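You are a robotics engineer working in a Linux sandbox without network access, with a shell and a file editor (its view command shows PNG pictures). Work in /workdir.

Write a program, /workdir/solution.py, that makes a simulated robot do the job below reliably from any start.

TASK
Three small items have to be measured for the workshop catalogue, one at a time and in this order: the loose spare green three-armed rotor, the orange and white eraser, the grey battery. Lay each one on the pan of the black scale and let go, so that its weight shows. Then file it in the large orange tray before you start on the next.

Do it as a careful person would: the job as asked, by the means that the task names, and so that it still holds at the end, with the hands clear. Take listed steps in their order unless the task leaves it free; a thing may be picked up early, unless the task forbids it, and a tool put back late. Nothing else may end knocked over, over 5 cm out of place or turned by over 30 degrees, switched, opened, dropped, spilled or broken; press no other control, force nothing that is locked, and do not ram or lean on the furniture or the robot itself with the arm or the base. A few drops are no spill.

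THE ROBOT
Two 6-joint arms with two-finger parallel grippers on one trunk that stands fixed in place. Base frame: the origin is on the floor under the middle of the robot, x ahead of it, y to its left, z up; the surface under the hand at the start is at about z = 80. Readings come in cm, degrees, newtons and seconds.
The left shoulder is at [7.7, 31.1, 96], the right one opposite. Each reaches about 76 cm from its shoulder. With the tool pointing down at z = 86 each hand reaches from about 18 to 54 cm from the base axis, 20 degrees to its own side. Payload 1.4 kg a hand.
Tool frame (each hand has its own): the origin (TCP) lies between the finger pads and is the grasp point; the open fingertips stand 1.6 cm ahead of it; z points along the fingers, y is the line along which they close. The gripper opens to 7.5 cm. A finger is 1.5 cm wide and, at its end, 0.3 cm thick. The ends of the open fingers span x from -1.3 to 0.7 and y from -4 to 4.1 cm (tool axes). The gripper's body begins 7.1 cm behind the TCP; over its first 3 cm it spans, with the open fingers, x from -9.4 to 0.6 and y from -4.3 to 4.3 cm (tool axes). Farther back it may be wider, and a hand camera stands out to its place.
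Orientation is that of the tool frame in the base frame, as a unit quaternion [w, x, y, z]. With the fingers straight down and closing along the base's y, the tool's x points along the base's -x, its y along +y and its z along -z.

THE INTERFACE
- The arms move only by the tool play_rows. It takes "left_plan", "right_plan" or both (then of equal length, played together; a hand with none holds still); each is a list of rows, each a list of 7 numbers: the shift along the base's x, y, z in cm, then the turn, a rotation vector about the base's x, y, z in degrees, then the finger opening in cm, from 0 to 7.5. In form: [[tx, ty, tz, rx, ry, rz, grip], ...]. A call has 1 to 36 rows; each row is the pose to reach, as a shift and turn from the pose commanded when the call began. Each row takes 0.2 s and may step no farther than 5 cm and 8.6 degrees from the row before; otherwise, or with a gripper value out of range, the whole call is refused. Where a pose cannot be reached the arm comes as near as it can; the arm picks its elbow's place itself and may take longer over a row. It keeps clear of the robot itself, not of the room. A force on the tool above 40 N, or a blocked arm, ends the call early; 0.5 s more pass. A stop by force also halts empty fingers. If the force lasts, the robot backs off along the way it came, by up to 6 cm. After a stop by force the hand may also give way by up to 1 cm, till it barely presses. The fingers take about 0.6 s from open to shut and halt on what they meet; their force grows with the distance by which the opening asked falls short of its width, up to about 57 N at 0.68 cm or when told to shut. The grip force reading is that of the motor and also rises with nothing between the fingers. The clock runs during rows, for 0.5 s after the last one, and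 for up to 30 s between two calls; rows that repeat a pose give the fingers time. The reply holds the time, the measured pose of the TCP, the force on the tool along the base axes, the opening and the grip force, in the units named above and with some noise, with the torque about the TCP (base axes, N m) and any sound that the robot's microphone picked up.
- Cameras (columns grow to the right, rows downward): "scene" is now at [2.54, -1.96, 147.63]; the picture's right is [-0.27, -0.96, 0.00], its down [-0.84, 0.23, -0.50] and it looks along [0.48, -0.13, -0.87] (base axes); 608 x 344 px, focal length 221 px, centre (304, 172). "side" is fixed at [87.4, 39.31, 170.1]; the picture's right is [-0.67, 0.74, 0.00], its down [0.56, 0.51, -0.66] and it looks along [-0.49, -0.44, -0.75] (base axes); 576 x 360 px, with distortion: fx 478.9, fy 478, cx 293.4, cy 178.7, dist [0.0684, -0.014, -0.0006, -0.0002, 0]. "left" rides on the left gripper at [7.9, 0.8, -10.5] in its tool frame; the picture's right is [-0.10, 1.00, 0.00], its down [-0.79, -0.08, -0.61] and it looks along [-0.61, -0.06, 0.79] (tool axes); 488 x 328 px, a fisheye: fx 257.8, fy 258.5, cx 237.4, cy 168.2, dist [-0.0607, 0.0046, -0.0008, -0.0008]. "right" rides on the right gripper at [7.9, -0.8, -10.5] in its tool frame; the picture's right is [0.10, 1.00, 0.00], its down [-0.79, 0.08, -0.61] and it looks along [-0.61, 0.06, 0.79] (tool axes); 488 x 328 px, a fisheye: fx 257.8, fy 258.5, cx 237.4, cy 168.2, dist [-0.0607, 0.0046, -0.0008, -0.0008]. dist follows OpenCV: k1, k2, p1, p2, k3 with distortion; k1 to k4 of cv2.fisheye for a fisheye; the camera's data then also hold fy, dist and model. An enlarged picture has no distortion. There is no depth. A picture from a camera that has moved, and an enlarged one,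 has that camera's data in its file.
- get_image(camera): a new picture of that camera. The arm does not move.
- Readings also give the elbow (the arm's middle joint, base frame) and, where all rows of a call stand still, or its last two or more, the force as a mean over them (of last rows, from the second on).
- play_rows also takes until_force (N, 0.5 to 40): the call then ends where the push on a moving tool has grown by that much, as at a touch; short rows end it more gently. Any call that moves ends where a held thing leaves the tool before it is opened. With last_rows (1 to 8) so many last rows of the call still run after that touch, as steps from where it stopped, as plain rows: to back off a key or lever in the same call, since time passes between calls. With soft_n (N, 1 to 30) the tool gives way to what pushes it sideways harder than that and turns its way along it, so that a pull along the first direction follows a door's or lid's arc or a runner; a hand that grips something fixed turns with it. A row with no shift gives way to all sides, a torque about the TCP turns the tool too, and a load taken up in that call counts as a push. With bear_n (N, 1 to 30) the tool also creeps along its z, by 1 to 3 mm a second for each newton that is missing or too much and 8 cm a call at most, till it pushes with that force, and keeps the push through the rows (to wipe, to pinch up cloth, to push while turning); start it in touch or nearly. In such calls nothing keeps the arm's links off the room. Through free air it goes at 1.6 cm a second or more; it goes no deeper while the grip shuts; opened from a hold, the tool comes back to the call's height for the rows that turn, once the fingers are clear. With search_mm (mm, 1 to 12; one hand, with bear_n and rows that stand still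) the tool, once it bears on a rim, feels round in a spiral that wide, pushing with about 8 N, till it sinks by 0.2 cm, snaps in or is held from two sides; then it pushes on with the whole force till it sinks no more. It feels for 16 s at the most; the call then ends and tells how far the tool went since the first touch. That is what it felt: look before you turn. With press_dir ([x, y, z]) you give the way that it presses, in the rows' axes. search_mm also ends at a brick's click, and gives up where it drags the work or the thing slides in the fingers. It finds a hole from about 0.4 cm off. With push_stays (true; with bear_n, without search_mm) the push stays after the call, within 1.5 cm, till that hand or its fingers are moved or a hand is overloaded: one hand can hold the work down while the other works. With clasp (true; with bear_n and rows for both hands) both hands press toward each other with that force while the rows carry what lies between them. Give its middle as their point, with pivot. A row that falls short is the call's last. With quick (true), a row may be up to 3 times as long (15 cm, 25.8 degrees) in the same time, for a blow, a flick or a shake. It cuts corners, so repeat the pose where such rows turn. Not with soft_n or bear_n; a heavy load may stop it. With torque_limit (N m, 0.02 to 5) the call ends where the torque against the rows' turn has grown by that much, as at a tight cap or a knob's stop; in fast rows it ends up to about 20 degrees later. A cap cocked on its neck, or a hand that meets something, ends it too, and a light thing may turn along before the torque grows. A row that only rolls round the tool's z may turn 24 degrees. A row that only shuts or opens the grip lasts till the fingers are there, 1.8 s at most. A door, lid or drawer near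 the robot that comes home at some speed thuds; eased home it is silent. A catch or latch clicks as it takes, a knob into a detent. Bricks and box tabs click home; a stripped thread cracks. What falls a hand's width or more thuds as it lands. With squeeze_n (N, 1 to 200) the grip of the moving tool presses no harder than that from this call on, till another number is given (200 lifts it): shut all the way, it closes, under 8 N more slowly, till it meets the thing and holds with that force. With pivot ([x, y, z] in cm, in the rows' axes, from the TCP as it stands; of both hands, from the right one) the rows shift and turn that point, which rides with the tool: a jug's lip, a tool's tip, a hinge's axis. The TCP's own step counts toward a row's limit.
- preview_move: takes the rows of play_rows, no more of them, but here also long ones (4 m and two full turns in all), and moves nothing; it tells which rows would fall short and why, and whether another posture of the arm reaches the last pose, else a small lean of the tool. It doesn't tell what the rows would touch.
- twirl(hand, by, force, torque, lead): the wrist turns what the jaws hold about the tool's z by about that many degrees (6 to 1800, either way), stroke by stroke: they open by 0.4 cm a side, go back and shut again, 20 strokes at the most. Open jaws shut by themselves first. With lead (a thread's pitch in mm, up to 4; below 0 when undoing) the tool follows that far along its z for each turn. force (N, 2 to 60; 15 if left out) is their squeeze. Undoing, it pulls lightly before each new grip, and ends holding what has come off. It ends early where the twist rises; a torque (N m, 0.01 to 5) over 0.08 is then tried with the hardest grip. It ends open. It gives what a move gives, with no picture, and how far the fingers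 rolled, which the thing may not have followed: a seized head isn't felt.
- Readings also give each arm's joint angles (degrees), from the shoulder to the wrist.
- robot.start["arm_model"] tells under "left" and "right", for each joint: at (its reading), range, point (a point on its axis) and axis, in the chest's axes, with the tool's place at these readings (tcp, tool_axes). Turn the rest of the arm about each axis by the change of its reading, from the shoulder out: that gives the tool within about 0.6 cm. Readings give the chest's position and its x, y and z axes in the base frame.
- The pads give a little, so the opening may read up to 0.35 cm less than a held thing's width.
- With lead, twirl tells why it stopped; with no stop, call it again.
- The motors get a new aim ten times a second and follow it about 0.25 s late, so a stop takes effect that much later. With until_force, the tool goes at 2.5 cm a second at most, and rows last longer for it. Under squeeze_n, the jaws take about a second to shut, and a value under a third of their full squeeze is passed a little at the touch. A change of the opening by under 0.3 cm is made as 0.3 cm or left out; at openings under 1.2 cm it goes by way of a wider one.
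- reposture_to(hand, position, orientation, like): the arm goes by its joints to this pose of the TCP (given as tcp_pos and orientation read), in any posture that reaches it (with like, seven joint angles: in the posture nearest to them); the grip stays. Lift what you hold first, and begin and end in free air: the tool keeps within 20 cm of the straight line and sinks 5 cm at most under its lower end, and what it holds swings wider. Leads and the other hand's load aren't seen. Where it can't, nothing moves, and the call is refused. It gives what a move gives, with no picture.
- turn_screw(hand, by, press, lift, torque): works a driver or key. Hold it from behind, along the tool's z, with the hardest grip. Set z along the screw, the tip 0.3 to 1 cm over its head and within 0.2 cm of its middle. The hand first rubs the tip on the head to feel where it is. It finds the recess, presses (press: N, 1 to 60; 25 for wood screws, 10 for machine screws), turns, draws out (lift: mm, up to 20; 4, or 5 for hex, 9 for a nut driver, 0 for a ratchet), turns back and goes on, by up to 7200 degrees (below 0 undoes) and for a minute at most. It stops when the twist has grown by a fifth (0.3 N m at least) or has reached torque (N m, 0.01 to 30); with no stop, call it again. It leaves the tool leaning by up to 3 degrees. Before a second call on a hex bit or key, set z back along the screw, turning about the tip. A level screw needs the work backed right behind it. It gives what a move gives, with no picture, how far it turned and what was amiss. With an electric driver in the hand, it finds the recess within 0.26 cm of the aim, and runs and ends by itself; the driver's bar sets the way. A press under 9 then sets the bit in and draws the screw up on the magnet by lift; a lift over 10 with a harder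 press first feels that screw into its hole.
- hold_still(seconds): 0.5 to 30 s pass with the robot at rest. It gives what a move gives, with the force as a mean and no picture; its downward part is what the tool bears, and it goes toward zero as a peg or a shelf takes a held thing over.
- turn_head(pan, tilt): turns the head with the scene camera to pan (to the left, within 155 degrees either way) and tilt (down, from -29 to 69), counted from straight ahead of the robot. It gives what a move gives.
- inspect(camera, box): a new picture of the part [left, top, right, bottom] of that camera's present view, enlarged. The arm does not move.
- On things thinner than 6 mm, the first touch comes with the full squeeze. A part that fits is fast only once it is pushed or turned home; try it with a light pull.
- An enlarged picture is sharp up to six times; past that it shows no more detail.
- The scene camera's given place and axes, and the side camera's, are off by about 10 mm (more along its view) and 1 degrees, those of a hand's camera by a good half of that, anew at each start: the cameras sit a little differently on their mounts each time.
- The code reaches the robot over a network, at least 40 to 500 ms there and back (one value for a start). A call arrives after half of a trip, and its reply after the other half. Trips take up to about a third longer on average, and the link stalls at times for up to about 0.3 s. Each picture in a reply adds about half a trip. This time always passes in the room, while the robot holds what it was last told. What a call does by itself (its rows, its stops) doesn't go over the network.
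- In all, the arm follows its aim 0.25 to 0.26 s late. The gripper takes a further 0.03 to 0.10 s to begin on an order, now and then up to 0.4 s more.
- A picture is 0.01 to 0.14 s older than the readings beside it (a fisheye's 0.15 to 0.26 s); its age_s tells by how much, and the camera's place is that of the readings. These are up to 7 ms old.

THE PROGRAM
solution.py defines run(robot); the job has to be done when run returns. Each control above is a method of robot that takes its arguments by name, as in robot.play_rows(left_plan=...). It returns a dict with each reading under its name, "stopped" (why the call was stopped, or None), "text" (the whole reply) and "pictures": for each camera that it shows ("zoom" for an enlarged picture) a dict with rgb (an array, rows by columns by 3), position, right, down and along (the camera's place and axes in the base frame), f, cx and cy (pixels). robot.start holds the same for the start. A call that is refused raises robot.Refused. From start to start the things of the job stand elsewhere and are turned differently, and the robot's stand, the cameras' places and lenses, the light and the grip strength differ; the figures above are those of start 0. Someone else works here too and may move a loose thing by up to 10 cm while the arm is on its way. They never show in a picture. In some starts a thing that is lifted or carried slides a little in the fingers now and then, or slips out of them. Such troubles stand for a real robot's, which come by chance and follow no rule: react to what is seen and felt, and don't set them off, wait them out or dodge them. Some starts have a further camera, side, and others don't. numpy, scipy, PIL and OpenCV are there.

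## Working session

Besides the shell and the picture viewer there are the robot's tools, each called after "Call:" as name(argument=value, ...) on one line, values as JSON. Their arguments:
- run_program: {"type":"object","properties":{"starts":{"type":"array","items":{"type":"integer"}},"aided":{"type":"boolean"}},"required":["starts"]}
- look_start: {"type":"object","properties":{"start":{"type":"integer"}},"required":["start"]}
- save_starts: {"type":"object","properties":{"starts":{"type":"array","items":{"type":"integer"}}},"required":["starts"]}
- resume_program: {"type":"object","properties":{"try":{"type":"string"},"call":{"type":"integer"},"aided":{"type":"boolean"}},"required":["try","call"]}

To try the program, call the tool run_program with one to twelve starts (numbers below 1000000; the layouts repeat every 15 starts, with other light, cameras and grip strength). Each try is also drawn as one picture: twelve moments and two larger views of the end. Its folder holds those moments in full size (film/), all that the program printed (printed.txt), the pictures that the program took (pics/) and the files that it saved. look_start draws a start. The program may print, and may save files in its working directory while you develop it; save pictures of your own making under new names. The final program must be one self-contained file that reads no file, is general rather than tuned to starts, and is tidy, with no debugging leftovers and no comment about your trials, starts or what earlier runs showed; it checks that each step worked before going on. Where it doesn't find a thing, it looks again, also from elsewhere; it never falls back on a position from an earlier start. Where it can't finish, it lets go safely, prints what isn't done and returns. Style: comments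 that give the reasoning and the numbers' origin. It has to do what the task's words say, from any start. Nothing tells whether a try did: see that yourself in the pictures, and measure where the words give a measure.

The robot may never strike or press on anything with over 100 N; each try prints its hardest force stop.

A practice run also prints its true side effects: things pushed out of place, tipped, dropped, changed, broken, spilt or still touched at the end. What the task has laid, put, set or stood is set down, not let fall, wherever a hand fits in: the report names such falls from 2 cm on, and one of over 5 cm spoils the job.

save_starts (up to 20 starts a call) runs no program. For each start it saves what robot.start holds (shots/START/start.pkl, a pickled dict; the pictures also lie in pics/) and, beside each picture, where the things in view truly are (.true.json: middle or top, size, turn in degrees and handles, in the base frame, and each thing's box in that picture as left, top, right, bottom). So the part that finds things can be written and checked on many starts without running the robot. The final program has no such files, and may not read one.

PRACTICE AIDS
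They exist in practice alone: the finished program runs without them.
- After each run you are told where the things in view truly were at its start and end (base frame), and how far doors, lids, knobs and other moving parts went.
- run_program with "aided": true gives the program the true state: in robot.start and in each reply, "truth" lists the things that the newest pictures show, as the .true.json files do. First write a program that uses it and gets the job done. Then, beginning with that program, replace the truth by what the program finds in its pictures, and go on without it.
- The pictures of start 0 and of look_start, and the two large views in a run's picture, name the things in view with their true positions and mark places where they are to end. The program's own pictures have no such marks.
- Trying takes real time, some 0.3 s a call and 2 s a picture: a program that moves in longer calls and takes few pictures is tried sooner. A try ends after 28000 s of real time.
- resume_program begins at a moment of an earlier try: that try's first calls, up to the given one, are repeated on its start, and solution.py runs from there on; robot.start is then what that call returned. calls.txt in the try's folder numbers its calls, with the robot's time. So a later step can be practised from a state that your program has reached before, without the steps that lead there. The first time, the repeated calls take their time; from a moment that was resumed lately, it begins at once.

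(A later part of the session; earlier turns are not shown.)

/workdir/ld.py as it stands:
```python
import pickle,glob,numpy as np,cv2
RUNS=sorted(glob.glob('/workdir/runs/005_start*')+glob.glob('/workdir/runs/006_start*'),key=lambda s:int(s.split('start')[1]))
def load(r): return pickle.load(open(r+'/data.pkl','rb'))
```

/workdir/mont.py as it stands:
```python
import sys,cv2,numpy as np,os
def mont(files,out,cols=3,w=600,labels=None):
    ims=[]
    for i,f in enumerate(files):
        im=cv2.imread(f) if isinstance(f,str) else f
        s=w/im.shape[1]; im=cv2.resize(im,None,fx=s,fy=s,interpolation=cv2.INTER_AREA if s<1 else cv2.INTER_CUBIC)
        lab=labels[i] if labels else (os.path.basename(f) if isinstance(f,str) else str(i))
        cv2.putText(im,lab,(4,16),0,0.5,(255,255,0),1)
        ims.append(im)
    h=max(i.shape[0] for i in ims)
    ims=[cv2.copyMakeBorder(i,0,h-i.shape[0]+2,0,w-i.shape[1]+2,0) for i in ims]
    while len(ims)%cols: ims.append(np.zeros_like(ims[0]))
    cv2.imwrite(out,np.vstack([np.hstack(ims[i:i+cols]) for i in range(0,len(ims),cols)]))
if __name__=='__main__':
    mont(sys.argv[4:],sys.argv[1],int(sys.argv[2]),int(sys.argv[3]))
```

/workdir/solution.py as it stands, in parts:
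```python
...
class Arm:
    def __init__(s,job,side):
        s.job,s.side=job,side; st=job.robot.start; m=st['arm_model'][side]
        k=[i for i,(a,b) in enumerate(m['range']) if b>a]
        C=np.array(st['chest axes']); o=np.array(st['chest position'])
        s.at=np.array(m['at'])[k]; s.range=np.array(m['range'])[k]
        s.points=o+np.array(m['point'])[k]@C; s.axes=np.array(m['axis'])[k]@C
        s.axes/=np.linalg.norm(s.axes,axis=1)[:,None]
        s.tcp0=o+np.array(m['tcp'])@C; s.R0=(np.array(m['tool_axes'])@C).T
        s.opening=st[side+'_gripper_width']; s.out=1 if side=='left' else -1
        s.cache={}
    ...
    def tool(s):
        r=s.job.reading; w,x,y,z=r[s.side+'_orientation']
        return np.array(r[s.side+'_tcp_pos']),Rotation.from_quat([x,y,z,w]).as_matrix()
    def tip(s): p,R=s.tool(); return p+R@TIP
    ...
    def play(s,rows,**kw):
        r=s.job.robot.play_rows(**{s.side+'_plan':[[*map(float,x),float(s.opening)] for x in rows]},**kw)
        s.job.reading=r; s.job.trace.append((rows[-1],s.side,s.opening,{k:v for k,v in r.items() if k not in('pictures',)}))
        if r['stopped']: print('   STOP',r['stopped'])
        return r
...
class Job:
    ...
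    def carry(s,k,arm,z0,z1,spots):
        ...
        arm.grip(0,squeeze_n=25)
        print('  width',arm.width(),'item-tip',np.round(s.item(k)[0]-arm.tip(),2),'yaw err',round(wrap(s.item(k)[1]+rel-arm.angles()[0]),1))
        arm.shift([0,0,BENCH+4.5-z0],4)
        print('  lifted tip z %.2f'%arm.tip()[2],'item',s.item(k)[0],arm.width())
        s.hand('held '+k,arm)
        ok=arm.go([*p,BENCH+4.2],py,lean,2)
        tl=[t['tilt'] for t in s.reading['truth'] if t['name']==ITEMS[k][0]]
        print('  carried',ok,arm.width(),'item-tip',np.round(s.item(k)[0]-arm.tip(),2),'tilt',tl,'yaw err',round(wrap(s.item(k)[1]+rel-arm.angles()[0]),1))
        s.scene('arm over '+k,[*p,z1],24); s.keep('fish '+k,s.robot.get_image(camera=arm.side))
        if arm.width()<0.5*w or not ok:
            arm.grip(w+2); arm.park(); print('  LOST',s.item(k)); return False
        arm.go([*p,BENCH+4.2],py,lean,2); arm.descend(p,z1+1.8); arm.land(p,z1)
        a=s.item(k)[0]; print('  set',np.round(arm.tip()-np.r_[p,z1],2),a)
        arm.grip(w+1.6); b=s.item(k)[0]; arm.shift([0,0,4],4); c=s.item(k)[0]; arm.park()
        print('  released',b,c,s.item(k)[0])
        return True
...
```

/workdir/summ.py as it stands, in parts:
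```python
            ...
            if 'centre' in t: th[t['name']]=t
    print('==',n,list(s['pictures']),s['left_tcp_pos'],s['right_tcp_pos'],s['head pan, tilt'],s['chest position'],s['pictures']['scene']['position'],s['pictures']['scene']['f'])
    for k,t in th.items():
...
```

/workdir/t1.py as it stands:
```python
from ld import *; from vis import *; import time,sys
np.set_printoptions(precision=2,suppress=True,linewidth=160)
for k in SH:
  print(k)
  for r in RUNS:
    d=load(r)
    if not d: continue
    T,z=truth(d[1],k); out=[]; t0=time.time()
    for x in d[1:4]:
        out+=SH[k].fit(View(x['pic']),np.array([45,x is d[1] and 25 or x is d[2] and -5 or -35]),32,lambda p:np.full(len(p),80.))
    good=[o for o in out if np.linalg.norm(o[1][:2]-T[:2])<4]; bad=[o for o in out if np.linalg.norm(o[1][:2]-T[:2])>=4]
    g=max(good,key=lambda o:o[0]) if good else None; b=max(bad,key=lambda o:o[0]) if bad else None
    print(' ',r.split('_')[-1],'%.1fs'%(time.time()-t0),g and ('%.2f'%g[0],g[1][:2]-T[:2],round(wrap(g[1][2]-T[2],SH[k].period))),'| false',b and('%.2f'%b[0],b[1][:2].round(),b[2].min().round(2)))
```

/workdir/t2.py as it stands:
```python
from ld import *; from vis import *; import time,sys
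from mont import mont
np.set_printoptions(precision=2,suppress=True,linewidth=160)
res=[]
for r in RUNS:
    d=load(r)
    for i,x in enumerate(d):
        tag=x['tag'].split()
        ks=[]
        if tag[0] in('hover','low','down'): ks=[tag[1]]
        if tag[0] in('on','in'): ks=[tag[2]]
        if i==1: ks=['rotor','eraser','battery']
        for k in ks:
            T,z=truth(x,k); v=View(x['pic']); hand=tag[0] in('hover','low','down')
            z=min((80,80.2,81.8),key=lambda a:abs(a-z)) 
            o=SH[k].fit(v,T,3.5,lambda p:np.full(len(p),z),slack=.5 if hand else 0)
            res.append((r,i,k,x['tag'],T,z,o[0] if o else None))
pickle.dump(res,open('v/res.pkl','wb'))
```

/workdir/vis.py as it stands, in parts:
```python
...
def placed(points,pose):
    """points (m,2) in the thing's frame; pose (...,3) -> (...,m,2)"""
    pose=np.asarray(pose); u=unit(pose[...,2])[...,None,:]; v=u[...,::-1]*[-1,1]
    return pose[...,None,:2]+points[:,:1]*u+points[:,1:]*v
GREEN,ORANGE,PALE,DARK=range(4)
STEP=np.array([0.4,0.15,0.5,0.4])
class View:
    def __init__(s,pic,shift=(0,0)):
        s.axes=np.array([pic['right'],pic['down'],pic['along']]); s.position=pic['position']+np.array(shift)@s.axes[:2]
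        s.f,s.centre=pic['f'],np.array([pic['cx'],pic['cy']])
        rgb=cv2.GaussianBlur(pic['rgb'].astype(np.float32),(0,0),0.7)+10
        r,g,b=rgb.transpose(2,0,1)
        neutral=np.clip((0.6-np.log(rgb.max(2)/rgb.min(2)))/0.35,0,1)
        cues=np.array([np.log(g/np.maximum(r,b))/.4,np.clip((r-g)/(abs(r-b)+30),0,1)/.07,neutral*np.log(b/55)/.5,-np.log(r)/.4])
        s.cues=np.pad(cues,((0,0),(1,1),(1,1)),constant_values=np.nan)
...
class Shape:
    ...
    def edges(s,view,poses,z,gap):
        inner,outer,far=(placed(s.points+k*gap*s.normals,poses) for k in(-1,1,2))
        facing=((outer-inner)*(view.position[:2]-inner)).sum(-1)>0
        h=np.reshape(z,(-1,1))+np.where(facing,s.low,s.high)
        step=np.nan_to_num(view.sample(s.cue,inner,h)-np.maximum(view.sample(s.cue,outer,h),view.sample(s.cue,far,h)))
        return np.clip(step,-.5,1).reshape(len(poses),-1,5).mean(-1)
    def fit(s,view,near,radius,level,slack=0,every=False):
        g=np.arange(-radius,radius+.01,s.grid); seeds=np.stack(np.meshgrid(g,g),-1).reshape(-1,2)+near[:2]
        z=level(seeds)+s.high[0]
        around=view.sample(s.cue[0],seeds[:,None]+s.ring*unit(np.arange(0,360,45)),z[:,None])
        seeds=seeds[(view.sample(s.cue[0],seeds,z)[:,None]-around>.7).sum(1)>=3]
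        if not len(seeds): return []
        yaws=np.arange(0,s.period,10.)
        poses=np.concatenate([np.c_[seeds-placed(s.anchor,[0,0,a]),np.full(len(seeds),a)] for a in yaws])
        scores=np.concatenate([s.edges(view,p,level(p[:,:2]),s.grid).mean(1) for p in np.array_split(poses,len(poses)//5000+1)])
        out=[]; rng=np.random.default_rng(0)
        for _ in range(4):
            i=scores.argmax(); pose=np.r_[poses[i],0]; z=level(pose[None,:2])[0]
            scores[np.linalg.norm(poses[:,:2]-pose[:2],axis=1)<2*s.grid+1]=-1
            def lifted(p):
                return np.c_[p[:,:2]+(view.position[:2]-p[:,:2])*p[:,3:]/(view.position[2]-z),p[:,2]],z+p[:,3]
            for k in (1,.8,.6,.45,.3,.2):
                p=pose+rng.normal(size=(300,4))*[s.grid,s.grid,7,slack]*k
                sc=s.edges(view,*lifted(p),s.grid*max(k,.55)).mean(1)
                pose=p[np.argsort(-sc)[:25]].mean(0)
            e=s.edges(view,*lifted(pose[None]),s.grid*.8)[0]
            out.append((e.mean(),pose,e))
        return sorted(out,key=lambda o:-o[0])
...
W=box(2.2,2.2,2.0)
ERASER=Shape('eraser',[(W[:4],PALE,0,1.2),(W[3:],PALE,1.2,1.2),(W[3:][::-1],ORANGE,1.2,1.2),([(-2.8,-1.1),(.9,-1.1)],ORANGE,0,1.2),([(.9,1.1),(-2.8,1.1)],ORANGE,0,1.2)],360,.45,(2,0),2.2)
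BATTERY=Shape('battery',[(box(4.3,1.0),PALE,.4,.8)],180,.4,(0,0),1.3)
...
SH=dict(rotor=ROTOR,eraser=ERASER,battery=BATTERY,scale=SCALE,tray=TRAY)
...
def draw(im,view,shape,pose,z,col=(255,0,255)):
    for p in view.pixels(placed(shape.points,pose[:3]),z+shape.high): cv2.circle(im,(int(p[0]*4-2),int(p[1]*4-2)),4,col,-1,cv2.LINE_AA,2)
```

View /workdir/v/t.png

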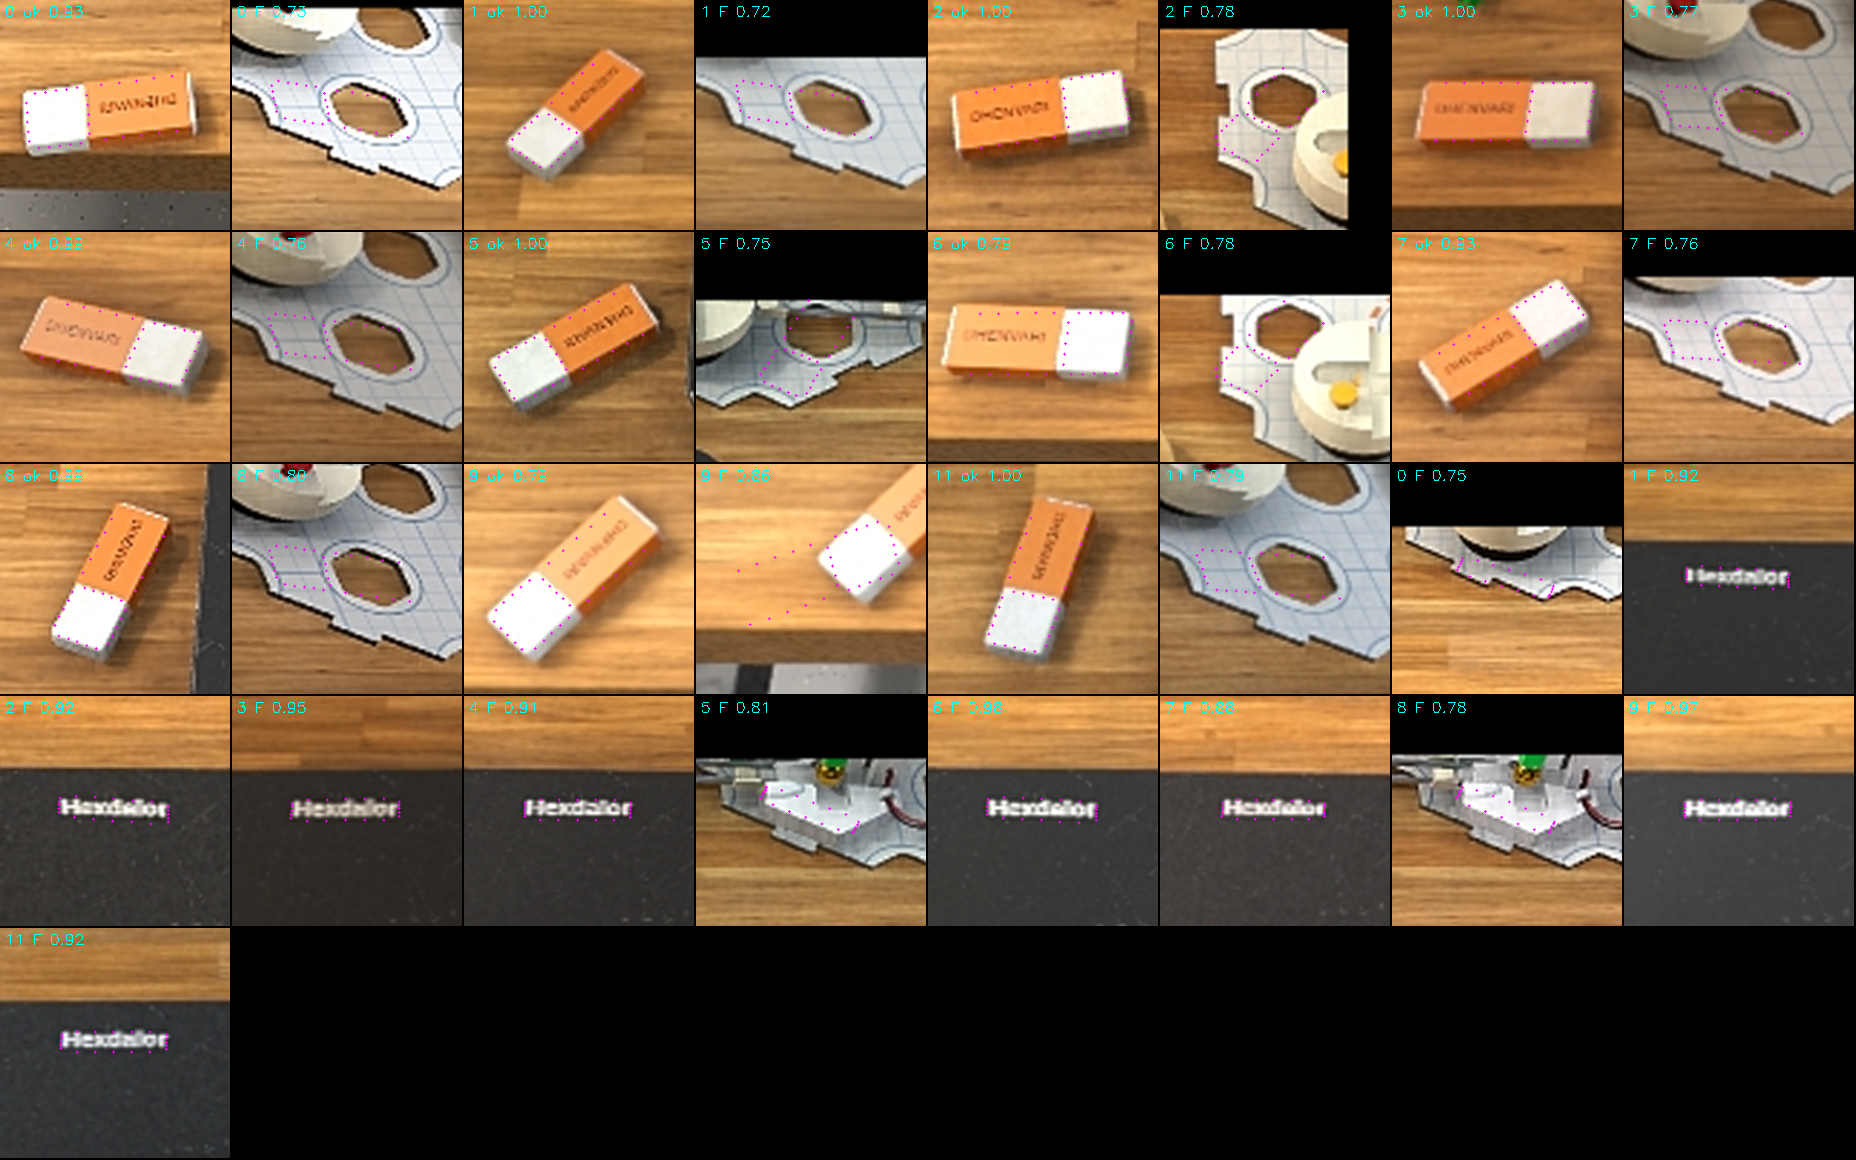

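```bash
cd /workdir && python3 - <<'E'
s=open('vis.py').read()
s=s.replace("GREEN,ORANGE,PALE,DARK=range(4)","GREEN,ORANGE,PALE,LIGHT,DARK=range(5)")
s=s.replace("neutral*np.log(b/55)/.5,","neutral*np.log(b/55)/.5,np.log(b)/.3,")
s=s.replace("""        inner,outer,far=(placed(s.points+k*gap*s.normals,poses) for k in(-1,1,2))""","""        inner,outer,far=(placed(s.points+k*gap*s.normals,poses) for k in(-1.*(s.cue!=LIGHT)[:,None],1,2))""")
s=s.replace("([(.9,1.1),(-2.8,1.1)],ORANGE,0,1.2)]","([(.9,1.1),(-2.8,1.1)],ORANGE,0,1.2),([(-3,-1.1),(-3,1.1)],LIGHT,1.2,1.2)]")
s=s.replace("return np.clip(step,-.5,1).reshape(len(poses),-1,5).mean(-1)","step=np.clip(step,0,1); return (step.mean(1)*step[:,s.cue==s.cue[0]].mean(1))[:,None]**.5")
s=s.replace("for _ in range(4):","for _ in range(6):")
open('vis.py','w').write(s)
E
python3 t1.py | sed 's/array//g; s/np.float64//g; s/, np.float32([-0-9.]*)//' | tail -48 | head -24; python3 t2.py; python3 t3.py | grep score | cut -c1-36
```

```text
eraser
  start0 1.6s ('0.97', ([-1.42, -1.65]), -1) | false ('0.76', ([ 62., -66.]))
  start1 1.1s ('1.00', ([ 1.28, -0.46]), -1) | false ('0.71', ([ 64., -67.]))
  start2 1.6s ('1.00', ([-0.8 ,  1.61]), 0) | false ('0.77', ([ 58., -16.]))
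  start3 1.3s ('0.94', ([-1.05,  0.25]), 0) | false ('0.76', ([29., 18.]))
  start4 1.2s ('0.95', ([ 0.47, -0.55]), -2) | false ('0.80', ([33., 24.]))
  start5 1.2s ('1.00', ([ 0.71, -0.21]), 0) | false ('0.74', ([ 65., -13.]))
  start6 1.4s ('0.93', ([0.3 , 0.28]), 1) | false ('0.77', ([ 59., -13.]))
  start7 1.2s ('0.97', ([-0.13,  0.77]), 0) | false ('0.75', ([ 64., -60.]))
  start8 1.3s ('1.00', ([ 1.03, -0.35]), 0) | false ('0.77', ([ 59., -66.]))
  start9 1.7s ('0.93', ([-0.18,  0.42]), 0) | false ('0.85', ([29., 26.]))
  start11 1.4s ('1.00', ([2.16, 1.36]), 1) | false ('0.74', ([ 62., -12.]))
battery
  start0 0.6s ('1.00', ([-1.37, -1.65]), 0) | false ('0.77', ([65., -9.]))
  start1 0.4s ('1.00', ([ 0.92, -0.25]), 0) | false ('0.92', ([57., -7.]))
  start2 0.6s ('0.95', ([-0.84,  1.71]), 1) | false ('0.92', ([44., -9.]))
  start3 0.5s ('0.99', ([-1.14,  0.15]), 0) | false ('0.95', ([46.,  6.]))
  start4 0.5s ('1.00', ([ 0.69, -0.16]), -3) | false ('0.92', ([51.,  3.]))
  start5 0.5s ('1.00', ([ 0.85, -0.28]), 0) | false ('0.81', ([ 64., -25.]))
  start6 0.6s ('1.00', ([0.56, 0.23]), -1) | false ('0.98', ([46., -6.]))
  start7 0.5s ('1.00', ([-0.25,  0.78]), -1) | false ('0.88', ([56.,  2.]))
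  start8 0.6s ('1.00', ([ 1.22, -0.43]), 0) | false ('0.77', ([ 64., -25.]))
  start9 0.7s ('1.00', ([-0.03,  0.65]), -1) | false ('0.97', ([50.,  4.]))
  start11 0.6s ('1.00', ([2.61, 1.81]), 0) | false ('0.92', ([51.,  1.]))
score battery down left    10 [ 0.78
score battery down right   11 [ 0.72
score battery hover left   10 [ 1.  
score battery hover right  11 [ 0.98
score battery in           10 [0.96 
score battery low left     10 [ 0.95
score battery low right    11 [ 0.85
score battery on           10 [1. 1.
score battery tile         11 [0.95 
score eraser down left     11 [ 0.9 
score eraser down right    11 [ 0.49
score eraser hover left    11 [ 0.88
score eraser hover right   11 [ 0.94
score eraser in            10 [0.81 
score eraser low left      11 [ 0.87
score eraser low right     11 [ 0.49
score eraser on            11 [0.96 
score eraser tile          11 [0.93 
score rotor down left      12 [ 0.56
score rotor down right     14 [ 0.61
score rotor hover left     16 [ 0.93
score rotor hover right    16 [ 0.72
score rotor in             10 [1. 1.
score rotor low left       12 [ 0.6 
score rotor low right      14 [ 0.62
score rotor on             11 [0.98 
score rotor tile           11 [1. 1.
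```

```bash
cd /workdir && cat > t5.py <<'E'
from ld import *; from vis import *
from mont import mont
res=pickle.load(open('v/res.pkl','rb')); D={r:load(r) for r in RUNS}
ims=[];lab=[]
res=[x for x in res if x[6]]
res.sort(key=lambda x:x[6][0]+(.25 if x[2]=='rotor' else 0))
for r,i,k,tag,T,z,o in res[:24]:
    x=D[r][i]; v=View(x['pic']); sc,pose,e=o; im=x['pic']['rgb'][...,::-1].copy()
    c=pose[:2]+(v.position[:2]-pose[:2])*pose[3]/(v.position[2]-z)
    draw(im,v,SH[k],np.r_[c,pose[2]],z+pose[3])
    if im.shape[1]>500: im=im[:,130:474]
    ims.append(im); lab.append('%s %s %.2f'%(r.split('start')[-1],tag,sc))
mont(ims,'v/t.png',6,310,lab)
E
sed -i 's/(int(p\[0\]\*4-2),int(p\[1\]\*4-2)),4,/(int(p[0]*4-2),int(p[1]*4-2)),7,/' vis.py; python3 t5.py
```

```text
(no output)
```

View /workdir/v/t.png

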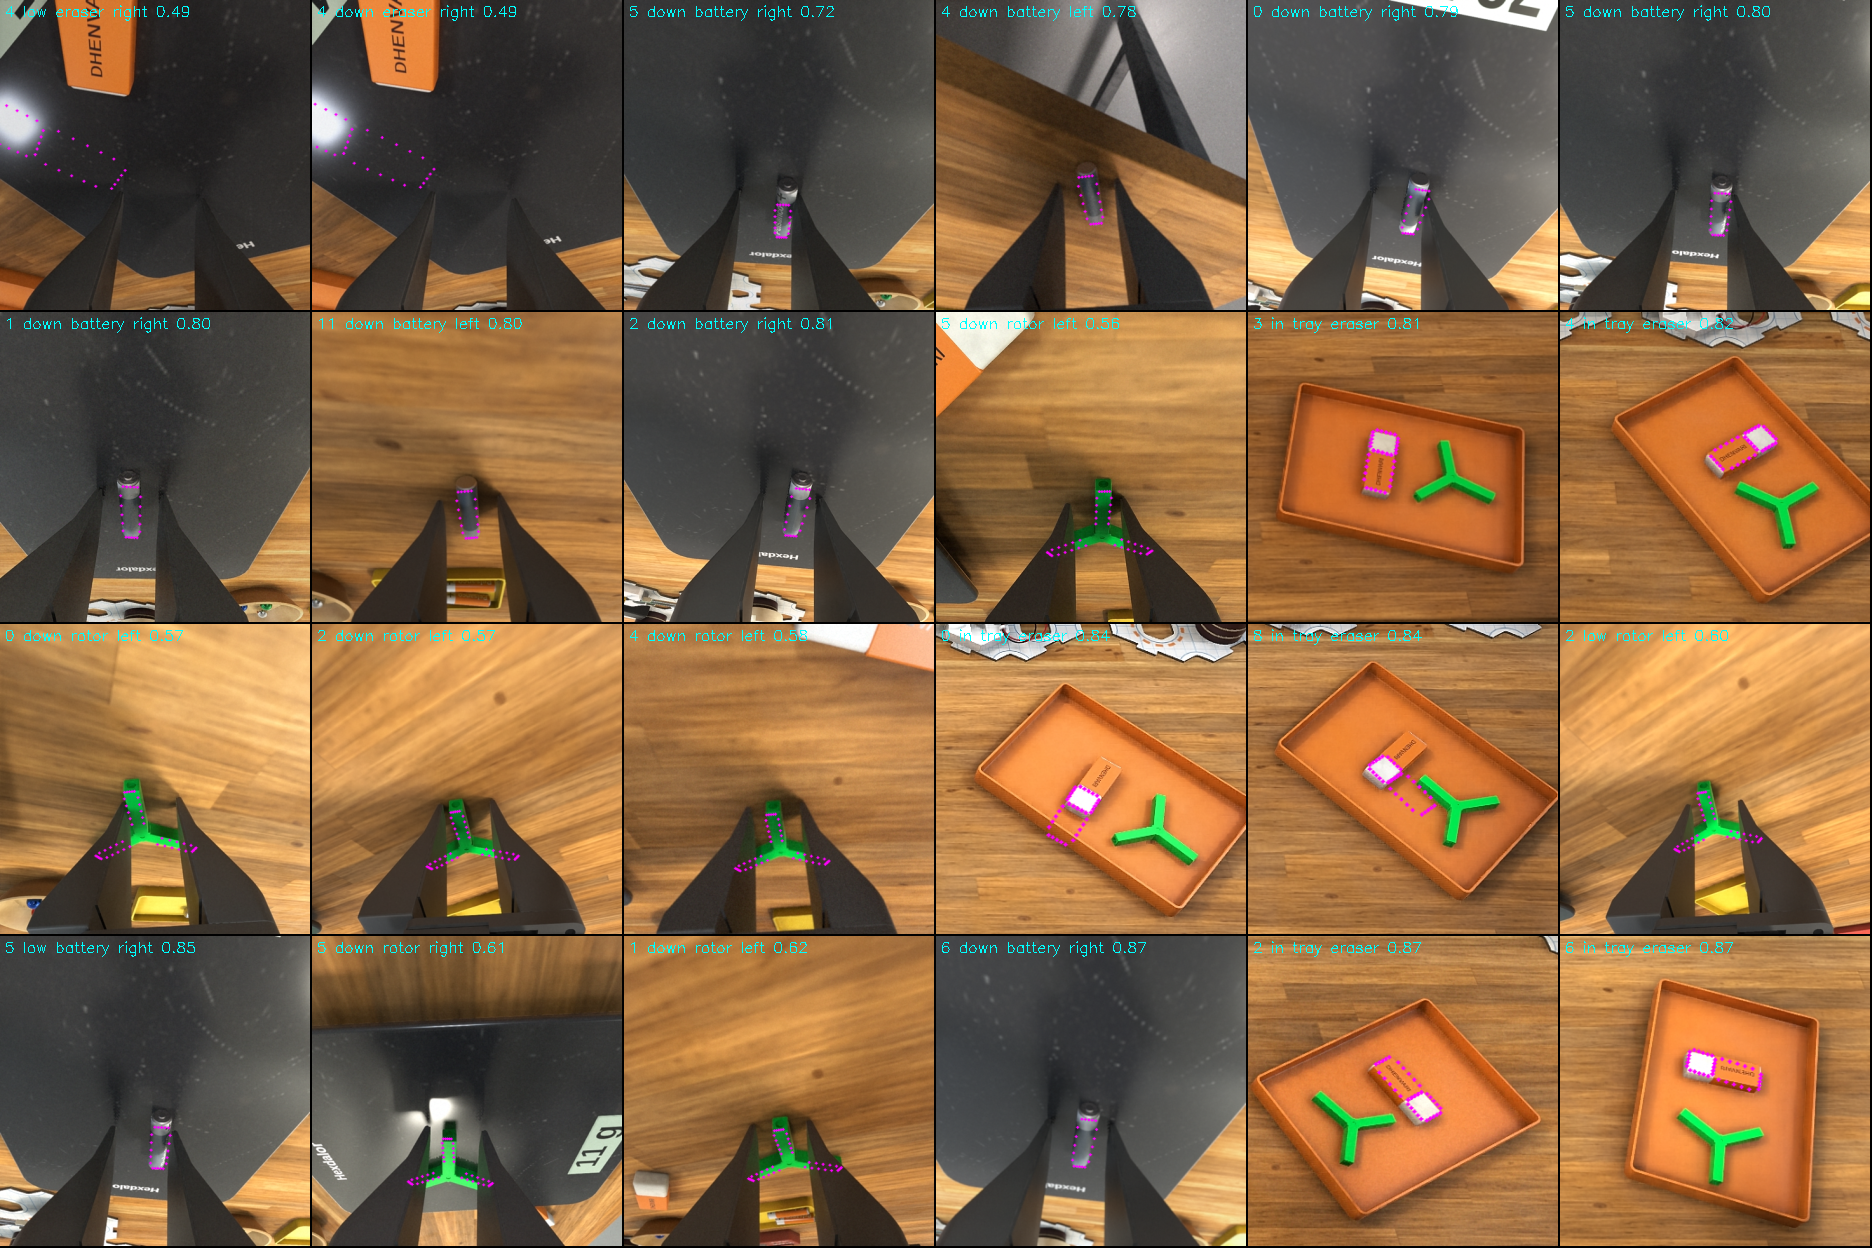

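```bash
cd /workdir && grep -h "landed" runs/006*/out.txt | sed 's/item moved.*//; s/landed//' | tr -d '[]' | awk '{printf "%s,%s,%s | ", $1,$2,$3; if(NR%6==0) print ""}'; echo; echo; grep -h "  set" runs/006*/out.txt | sed 's/set//' | tr -d '[]' | awk '{printf "%s,%s,%s | ", $1,$2,$3; if(NR%6==0) print ""}'; echo; sed -n 1,60p runs/006_start9/moves.txt | cut -c1-130
```

```text
0.11,-0.03,-0.1 | -0.02,0.1,0.23 | 0.03,-0.04,0.01 | 0.14,0.11,0.24 | -0.01,0.01,0.13 | -0.07,-0.05,0.22 | 
0.04,0.03,0.2 | 0.21,0.14,0.55 | 0.06,0.04,0.29 | 0.05,-0.,0.58 | 0.04,0.02,0.19 | 0.07,0.03,0.56 | 
0.08,-0.07,0.37 | 0.09,0.05,0.31 | 0.01,0.01,0.46 | 0.01,-0.,0.23 | 0.16,-0.21,0.54 | 0.02,-0.01,0.37 | 
0.06,-0.02,0.13 | 0.01,0.03,1.15 | -0.03,0.,0.13 | -0.23,0.02,0.2 | -0.05,-0.03,0.24 | -0.02,0.04,0.1 | 
0.12,0.12,0.16 | 0.14,-0.1,0.31 | 0.04,0.05,0.74 | -0.03,-0.02,0.28 | -0.07,-0.16,1.37 | 0.17,0.19,0.7 | 
-0.05,-0.01,0.3 | 0.19,0.16,0.78 | 0.16,0.01,0.45 | -0.09,-0.09,1.24 | 0.03,0.02,0.52 | 0.3,0.14,1.46 | 
-0.11,-0.06,0.37 | -0.1,-0.08,1.11 | -0.22,-0.08,0.97 | 0.06,-0.06,1.37 | 0.13,-0.02,0.51 | -0.06,-0.05,0.32 | 
-0.09,0.08,0.48 | 0.,0.08,0.28 | 0.17,-0.02,0.41 | -0.07,-0.03,0.33 | 0.12,0.01,0.24 | 0.12,-0.,0.33 | 
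0.03,-0.06,0.35 | -0.1,-0.03,0.32 | 0.,0.07,0.27 | 0.01,-0.03,0.34 | -0.06,0.02,0.18 | -0.1,-0.06,2.2 | 
-0.14,-0.17,1.86 | 0.04,0.07,2.06 | -0.02,0.03,0.15 | -0.03,0.04,2.01 | 0.11,0.07,0.11 | -0.06,0.01,1.87 | 


0.3,-0.3,0.32 | 0.07,0.11,0.18 | 0.16,-0.18,0.28 | 0.22,0.03,0.18 | -0.09,0.,0.54 | -0.16,-0.03,0.24 | 
-0.11,0.18,0.55 | 0.09,0.01,0.48 | 0.29,-0.31,0.47 | 0.2,0.04,0.57 | 0.07,0.04,0.5 | 0.13,-0.09,0.41 | 
-0.12,0.08,0.79 | 0.24,-0.12,0.36 | 0.39,-0.55,0.92 | 0.11,-0.08,0.79 | -0.18,0.06,0.96 | -0.06,-0.03,0.46 | 
0.3,-0.16,0.28 | 0.12,0.01,-0.04 | 0.17,-0.05,0.36 | 0.03,-0.,0.14 | 0.11,-0.05,0.3 | 0.01,0.01,0.07 | 
0.35,-0.26,0.43 | -0.1,0.06,0.43 | 0.12,-0.15,0.5 | 0.04,-0.05,0.51 | -0.06,-0.,0.4 | -0.12,-0.04,0.38 | 
0.04,0.04,0.57 | 0.07,0.04,0.84 | -0.21,0.14,0.88 | 0.51,0.02,0.96 | -0.08,0.18,1.69 | 0.13,0.1,0.75 | 
-0.05,0.02,0.99 | -0.05,0.02,0.2 | 0.04,-0.03,1.05 | 0.,0.,0.14 | 0.05,-0.1,0.93 | 0.02,-0.02,0.19 | 
-0.41,0.36,0.73 | 0.13,-0.01,0.14 | 0.21,-0.09,0.53 | -0.1,0.,0.12 | -0.09,-0.01,0.52 | -0.08,-0.04,0.06 | 
0.27,-0.2,0.29 | 0.1,-0.16,1.25 | 0.48,-0.07,0.62 | 0.12,-0.13,1.21 | 0.09,-0.08,1.01 | 
   2.2 go goal [26. 52. 96.] err [-0.15 -0.26  0.11]
   5.7 go goal [ 26. -52.  96.] err [-0.53  0.14  0.03]
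  11.4 go goal [44.4 23.5 87. ] err [-0.24  0.41 -0.01]
  12.6 go goal [44.4 23.5 84.5] err [ 0.62 -0.12  0.38]
  14.0 desc goal [44.4 23.5 82. ] err [ 0.04 -0.02  1.44]
  15.2 desc goal [44.4 23.5 82. ] err [-0.01 -0.01 -0.1 ]
  16.6 land 0.48 F[1.2, 0.4, 1.6] el 104.9 goal [44.4 23.5 80. ] err [-0.08 -0.01  1.42]
  17.8 land 0.33 F[0.8, 0.6, 1.4] el 105.2 goal [44.4 23.5 80. ] err [-0.05 -0.02  1.09]
  18.9 land 0.40 F[0.5, 0.9, 2.4] el 105.6 goal [44.4 23.5 80. ] err [-0.15 -0.02  0.68]
  20.0 land 0.43 F[2.9, -0.4, 1.4] el 106.1 goal [44.4 23.5 80. ] err [-0.11 -0.04  0.26]
  21.1 land 0.12 F[-1.3, 0.0, 3.8] el 106.2 goal [44.4 23.5 80. ] err [-0.05  0.03  0.14]
  22.2 land 0.02 F[0.3, -0.6, 6.2] el 106.2 goal [44.4 23.5 80. ] err [-0.05  0.05  0.12]
  23.3 relieve F[0.7, -0.2, 0.9] goal [44.4 23.5 80. ] err [-0.06  0.02  0.18]
  30.6 go goal [40.8  4.6 84.2] err [0.54 0.32 0.93]
  32.4 go goal [40.8  4.6 84.2] err [-0.06 -0.19  0.04]
  33.5 desc goal [40.8  4.6 83.6] err [ 0.08 -0.18  0.26]
  34.6 desc goal [40.8  4.6 83.6] err [-0.09 -0.05 -0.13]
  35.8 land 0.19 F[1.3, -1.5, 1.3] el 89.8 goal [40.8  4.6 81.8] err [ 0.04 -0.05  1.48]
  36.9 land 0.35 F[-0.2, -0.2, 1.9] el 90.0 goal [40.8  4.6 81.8] err [ 0.15 -0.12  1.14]
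  38.0 land 0.45 F[0.7, -0.6, 1.2] el 90.6 goal [40.8  4.6 81.8] err [ 0.11 -0.05  0.68]
  39.1 land 0.31 F[-0.8, -0.1, 0.9] el 90.9 goal [40.8  4.6 81.8] err [ 0.11 -0.08  0.37]
  40.3 land 0.11 F[-0.9, 1.3, 2.3] el 91.2 goal [40.8  4.6 81.8] err [ 0.24 -0.22  0.27]
  41.4 land 0.03 F[-1.7, 0.3, 4.5] el 91.2 goal [40.8  4.6 81.8] err [ 0.34 -0.24  0.24]
  42.5 relieve F[-3.3, 1.8, 0.1] goal [40.8  4.6 81.8] err [ 0.27 -0.2   0.29]
  46.6 go goal [40.6  4.8 88. ] err [-0.06 -0.07 -0.08]
  50.1 go goal [26. 52. 96.] err [-0.23 -0.14  0.7 ]
  54.8 go goal [44.   3.3 88.8] err [ 0.6  -0.04  0.37]
  55.9 go goal [44.   3.3 86.3] err [-0.2  -0.26 -1.03]
  57.4 desc goal [44.   3.3 83.8] err [0.16 0.28 1.01]
  58.5 desc goal [44.   3.3 83.8] err [-0.09  0.03 -0.25]
  59.9 land 0.06 F[6.3, 6.3, 4.0] el 56.0 goal [44.   3.3 81.8] err [-0.08 -0.01  1.69]
  61.0 land 0.03 F[4.7, 3.6, 5.0] el 56.7 goal [44.   3.3 81.8] err [-0.05 -0.04  1.66]
  62.1 land 0.04 F[1.6, 0.8, 5.2] el 57.0 goal [44.   3.3 81.8] err [-0.05 -0.02  1.62]
  63.3 land 0.03 F[5.4, 4.0, 7.2] el 57.1 goal [44.   3.3 81.8] err [-0.04 -0.02  1.59]
  64.4 land 0.04 F[2.1, 2.1, 7.7] el 57.8 goal [44.   3.3 81.8] err [-0.07  0.08  1.55]
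  65.6 land 0.04 F[5.3, 3.3, 10.1] el 58.0 goal [44.   3.3 81.8] err [-0.02  0.05  1.51]
  66.9 relieve F[-5.7, -5.9, -0.4] goal [44.   3.3 81.8] err [-0.1  -0.06  2.2 ]
  74.8 go goal [ 46.4 -26.   84.2] err [-0.1   0.34  0.11]
  78.1 go goal [ 46.2 -25.7  88. ] err [-0.16 -0.16 -0.29]
  80.9 go goal [ 26. -52.  96.] err [0.36 0.08 0.72]
  85.4 go goal [44.1  3.4 88.8] err [ 0.02 -0.19  0.65]
  86.5 go goal [44.1  3.4 86.3] err [0.01 0.11 0.05]
  87.9 desc goal [44.1  3.4 83.8] err [0.03 0.14 0.98]
  89.1 desc goal [44.1  3.4 83.8] err [-0.07 -0.08 -0.28]
  90.5 land 0.05 F[6.4, 6.3, 4.5] el 55.1 goal [44.1  3.4 81.8] err [-0.05 -0.08  1.67]
  91.7 land 0.04 F[7.1, 6.4, 5.5] el 55.4 goal [44.1  3.4 81.8] err [-0.05 -0.08  1.63]
  92.8 land 0.02 F[5.1, 5.1, 6.3] el 55.6 goal [44.1  3.4 81.8] err [-0.05 -0.08  1.61]
  94.1 land -0.01 F[5.1, 5.3, 6.9] el 56.3 goal [44.1  3.4 81.8] err [ 0.04 -0.13  1.62]
  95.3 land 0.07 F[3.3, 3.6, 8.3] el 56.4 goal [44.1  3.4 81.8] err [-0.04 -0.03  1.55]
  96.4 land 0.03 F[5.4, 5.1, 10.2] el 56.6 goal [44.1  3.4 81.8] err [-0.02 -0.03  1.52]
  97.7 relieve F[-7.8, -7.3, -1.1] goal [44.1  3.4 81.8] err [-0.14 -0.17  1.86]
 105.7 go goal [ 46.4 -26.   84.2] err [0.07 0.36 0.18]
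 108.7 go goal [ 46.4 -25.7  88. ] err [-0.26 -0.07 -0.3 ]
 111.4 go goal [ 26. -52.  96.] err [-0.01  0.24  0.02]
 115.8 go goal [44.1  3.4 88.8] err [ 0.17 -0.34  1.19]
 117.2 go goal [44.1  3.4 86.3] err [ 0.16 -0.04  0.19]
 118.6 desc goal [44.1  3.4 83.8] err [0.08 0.08 1.05]
 119.7 desc goal [44.1  3.4 83.8] err [ 0.05 -0.01 -0.06]
 121.2 land 0.23 F[0.3, 1.1, 1.8] el 54.1 goal [44.1  3.4 81.8] err [0.08 0.09 1.71]
 122.3 land 0.05 F[2.2, 2.1, 3.6] el 54.1 goal [44.1  3.4 81.8] err [0.1  0.13 1.66]
```

```bash
cd /workdir && cat > main.py <<'E'
"""Weigh the rotor, the eraser and the battery in turn, and file each in the tray.

The work is a loop of look, decide, carry.  With both hands parked, the head camera
finds the scale, the tray and the items by their outlines; what it shows decides the
next move, so a thing that was pushed or has slipped is simply fetched from where it
now lies.  The hand's own camera guides the last centimetres of each grasp, and
heights are found by touch.

Lengths are in cm and angles in degrees.  A pose is (x, y, yaw) in the base frame.
"""
from collections import namedtuple
from dataclasses import dataclass

import cv2
import numpy as np
from scipy.spatial.transform import Rotation

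BENCH = 80.0    # height of the bench top, as given


class Setback(Exception):
    """A step did not work.  The hands withdraw and the bench is looked over anew."""


# ---------------------------------------------------------------- plane geometry

def unit(angle):
    return np.stack([np.cos(np.radians(angle)), np.sin(np.radians(angle))], -1)


def wrap(angle, period=360):
    return (angle + period / 2) % period - period / 2


def placed(points, poses):
    """Where points (m, 2) of a body are when it has these poses (..., 3)."""
    points, poses = np.asarray(points), np.asarray(poses)[..., None, :]
    ahead = unit(poses[..., 2])
    return poses[..., :2] + points[:, :1] * ahead + points[:, 1:] * ahead[..., ::-1] * [-1, 1]


def compose(poses, part):
    """The poses of a part that has the pose `part` on a body with these poses."""
    poses = np.asarray(poses)
    return np.concatenate([placed([part[:2]], poses)[..., 0, :], poses[..., 2:] + part[2]], -1)


def local(points, pose):
    """Points (..., 2) in the frame of a body with this pose."""
    return (points - pose[:2]) @ unit(pose[2] + np.array([0, 90])).T


def relative(pose, frame):
    return np.r_[local(pose[:2], frame), wrap(pose[2] - frame[2])]


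class Box(namedtuple('Box', 'length width x y yaw', defaults=(0, 0, 0))):
    """A rectangle on a body."""

    def corners(self):
        """Counterclockwise and closed, beginning with the side at -y."""
        signs = np.array([[-1, -1], [1, -1], [1, 1], [-1, 1], [-1, -1]])
        return placed(signs * self[:2] / 2, self[2:])

    def gap(self, pose, points):
        """How far points lie outside it (inside is negative), the body being at pose."""
        over = np.abs(local(points, compose(pose, self[2:]))) - np.array(self[:2]) / 2
        return np.linalg.norm(np.maximum(over, 0), axis=-1) + np.minimum(over.max(-1), 0)


# ---------------------------------------------------------------- seeing

GREEN, ORANGE, PALE, LIGHT, DARK = range(5)


class View:
    """An enlarged (hence distortion-free) picture, turned into colour cues."""

    def __init__(self, picture, mount=(0, 0)):
        self.axes = np.array([picture['right'], picture['down'], picture['along']])
        self.position = picture['position'] + np.asarray(mount) @ self.axes[:2]
        self.focal = picture['f']
        self.centre = np.array([picture['cx'], picture['cy']])
        # The cues are ratios or logarithms, so a step across an edge does not depend on
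        # the light.  Each is scaled so that a plain edge of its kind is a step of 1.
        # The 10 grey levels that are added keep the grain in black areas from counting.
        rgb = cv2.GaussianBlur(picture['rgb'].astype(np.float32), (0, 0), 0.7) + 10
        red, green, blue = rgb.transpose(2, 0, 1)
        # Brightest to darkest channel, as a logarithm: under 0.25 for white and grey
        # things, about 0.8 for the wood.
        neutral = np.clip((0.6 - np.log(rgb.max(2) / rgb.min(2))) / 0.35, 0, 1)
        cues = [np.log(green / np.maximum(red, blue)) / 0.4,
                # A measure of hue, which a sheen leaves alone: orange 0.5, wood 0.4.
                np.clip((red - green) / (np.abs(red - blue) + 30), 0, 1) / 0.07,
                # Coloured things count as about as dark as the pan (55 levels).
                neutral * np.log(blue / 55) / 0.5,
                np.log(blue) / 0.3,
                -np.log(red) / 0.4]
        self.cues = np.pad(cues, ((0, 0), (1, 1), (1, 1)), constant_values=np.nan)

    def pixels(self, xy, z):
        rays = ((xy - self.position[:2]) @ self.axes[:, :2].T
                + (np.asarray(z) - self.position[2])[..., None] * self.axes[:, 2])
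        return self.centre + self.focal * rays[..., :2] / np.maximum(rays[..., 2:], 0.1)

    def sample(self, cue, xy, z):
        """A cue's values at points in the room; NaN outside the picture."""
        last = np.array(self.cues.shape[:0:-1]) - 1
        index = np.clip(self.pixels(xy, z) + 1, 0, last).astype(int)
        return self.cues[cue, index[..., 1], index[..., 0]]


# A line of an outline.  Its cue is higher on its left than on its right.  The side of a
# body that faces the camera ends at the body's foot (low), any other at its top (high).
Line = namedtuple('Line', 'corners cue low high')


@dataclass(eq=False)
class Thing:
    """Something that is found by its outline.  The first line is its clearest mark."""
    name: str
    lines: list
    solids: list        # boxes that it takes up
    period: float       # the turn after which it looks the same
    grid: float         # search step: at most half the width of its narrowest part
    mark: tuple         # middle of the first line's part, and a radius that lies outside it
    least: float        # lowest score that counts as found

    def __post_init__(self):
        rows = []
        for corners, cue, low, high in self.lines:
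            for a, b in zip(np.array(corners[:-1]), np.array(corners[1:])):
                normal = (b - a)[::-1] * [1, -1] / np.linalg.norm(b - a)
                rows += [[*(a + share * (b - a)), *normal, cue, low, high]
                         for share in np.linspace(0.15, 0.85, 5)]
        rows = np.array(rows)
        self.points, self.normals = rows[:, :2], rows[:, 2:4]
        self.cue, self.low, self.high = rows[:, 4].astype(int), rows[:, 5], rows[:, 6]
        self.footprint = np.vstack([self.points] + [box.corners() for box in self.solids])

    def gap(self, pose, points):
        return np.min([box.gap(pose, points) for box in self.solids], 0)

    def close(self, poses, other, distance, angle):
        return ((np.linalg.norm(poses[..., :2] - other[:2], axis=-1) < distance)
                & (np.abs(wrap(poses[..., 2] - other[2], self.period)) < angle))

    def score(self, view, poses, floors, reach):
        """From 0 to 1, how much of the outline shows for each of these poses."""
        inward = np.where(self.cue == LIGHT, 0, -1)[:, None]    # LIGHT marks thin stripes
        inner, outer, beyond = (placed(self.points + k * reach * self.normals, poses)
                                for k in (inward, 1, 2))
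        facing = ((outer - inner) * (view.position[:2] - inner)).sum(-1) > 0
        z = floors[:, None] + np.where(facing, self.low, self.high)
        around = np.maximum(view.sample(self.cue, outer, z), view.sample(self.cue, beyond, z))
        steps = np.clip(np.nan_to_num(view.sample(self.cue, inner, z) - around), 0, 1)
        return np.sqrt(steps.mean(1) * steps[:, self.cue == self.cue[0]].mean(1))

    def refine(self, view, pose, floor, slack):
        """Narrow a rough pose down by averaging the best of ever closer trial poses.

        With slack the thing may also slide along the line of sight, which makes up for
        a camera that is higher or lower than it is read."""
        def scores(trials, reach):
            share = trials[:, 3:] / (view.position[2] - floor)
            xy = trials[:, :2] + share * (view.position[:2] - trials[:, :2])
            return self.score(view, np.c_[xy, trials[:, 2]], floor + trials[:, 3], reach)

        random = np.random.default_rng(0)
        best = np.r_[pose, 0]
        for spread in (1, 0.8, 0.6, 0.45, 0.3, 0.2):
            trials = best + spread * random.normal(size=(300, 4)) * [self.grid, self.grid, 7, slack]
            order = np.argsort(-scores(trials, self.grid * max(spread, 0.55)))
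            best = trials[order[:25]].mean(0)
        return scores(best[None], 0.8 * self.grid)[0], best[:3]

    def find(self, view, centre, radius, floor, expected=None, decoy=None, slack=0):
        """The best score and pose near centre.  floor(points) gives the ground's height."""
        def prior(poses):
            # Things move by some 10 cm at most, and mostly not at all.
            bonus = np.zeros(poses.shape[:-1])
            if expected is not None:
                bonus += 0.1 * self.close(poses, expected, 13, 360)
                bonus += 0.08 * self.close(poses, expected, 3, 25)
            if decoy is not None:
                bonus -= self.close(poses, decoy, 1.5, 25)
            return bonus

        # Only places that stand out from their surroundings are worth turning it on.
        steps = np.arange(-radius, radius, self.grid)
        seeds = np.stack(np.meshgrid(steps, steps), -1).reshape(-1, 2) + centre[:2]
        z = floor(seeds) + self.high[0]
        ring = seeds[:, None] + self.mark[2] * unit(np.arange(0, 360, 45))
        contrast = (view.sample(self.cue[0], seeds, z)[:, None]
                    - view.sample(self.cue[0], ring, z[:, None]))
        seeds = seeds[(contrast > 0.5).sum(1) >= 3]
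        if not len(seeds):
            return 0.0, None
        turned = [compose(np.c_[seeds, np.full(len(seeds), yaw)], [-self.mark[0], -self.mark[1], 0])
                  for yaw in range(0, self.period, 10)]
        scores = np.concatenate([self.score(view, poses, floor(poses[:, :2]), self.grid) + prior(poses)
                                 for poses in turned])
        poses, results = np.concatenate(turned), []
        for _ in range(6):
            rough = poses[scores.argmax()]
            scores[self.close(poses, rough, 2 * self.grid + 1, 360)] = -1
            score, pose = self.refine(view, rough, floor(rough[:2]), slack)
            results.append((score + prior(pose), pose))
        return max(results, key=lambda result: result[0])


@dataclass(eq=False)
class Item(Thing):
    width: float        # between the fingers
    holds: list         # poses of the hand on it, each with what it costs to choose it


@dataclass(eq=False)
class Place(Thing):
    area: Box           # where things are laid
    floor: float        # its height over the bench
    pull: float         # cost per cm that a thing is laid from the area's middle


def along(*offsets):
    """Holds across a straight item, from either end; the middle is best."""
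    return [((x, 0, yaw), 0.6 * abs(x)) for x in offsets for yaw in (0, 180)]


# The sizes are those of the things themselves.  Each `least` lies between the scores of
# the thing and of what is most like it on the bench.
ROTOR_ARMS = [Box(2.95, 0.7, *(2.275 * unit(yaw)), yaw) for yaw in (0, 120, 240)]
ROTOR = Item(
    'rotor', [Line(arm.corners()[:4], GREEN, 0, 0.9) for arm in ROTOR_ARMS], ROTOR_ARMS,
    period=120, grid=0.35, mark=(0, 0, 2), least=0.75, width=0.7,
    # Half way out on an arm, where the open fingers clear the other two.
    holds=[((*(2 * unit(yaw)), yaw + turn), 0) for yaw in (0, 120, 240) for turn in (0, 180)])

RUBBER = Box(2.2, 2.2, 2).corners()     # the eraser's bare white end
SLEEVE = Box(3.7, 2.2, -0.95).corners()
ERASER = Item(
    'eraser', [Line(RUBBER[:4], PALE, 0, 1.2), Line(RUBBER[3:], PALE, 1.2, 1.2),
               Line(SLEEVE[:2], ORANGE, 0, 1.2), Line(SLEEVE[1:3], ORANGE, 1.2, 1.2),
               Line(SLEEVE[2:4], ORANGE, 0, 1.2),
               Line([(-3, -1.1), (-3, 1.1)], LIGHT, 1.2, 1.2)],     # white rim behind the sleeve
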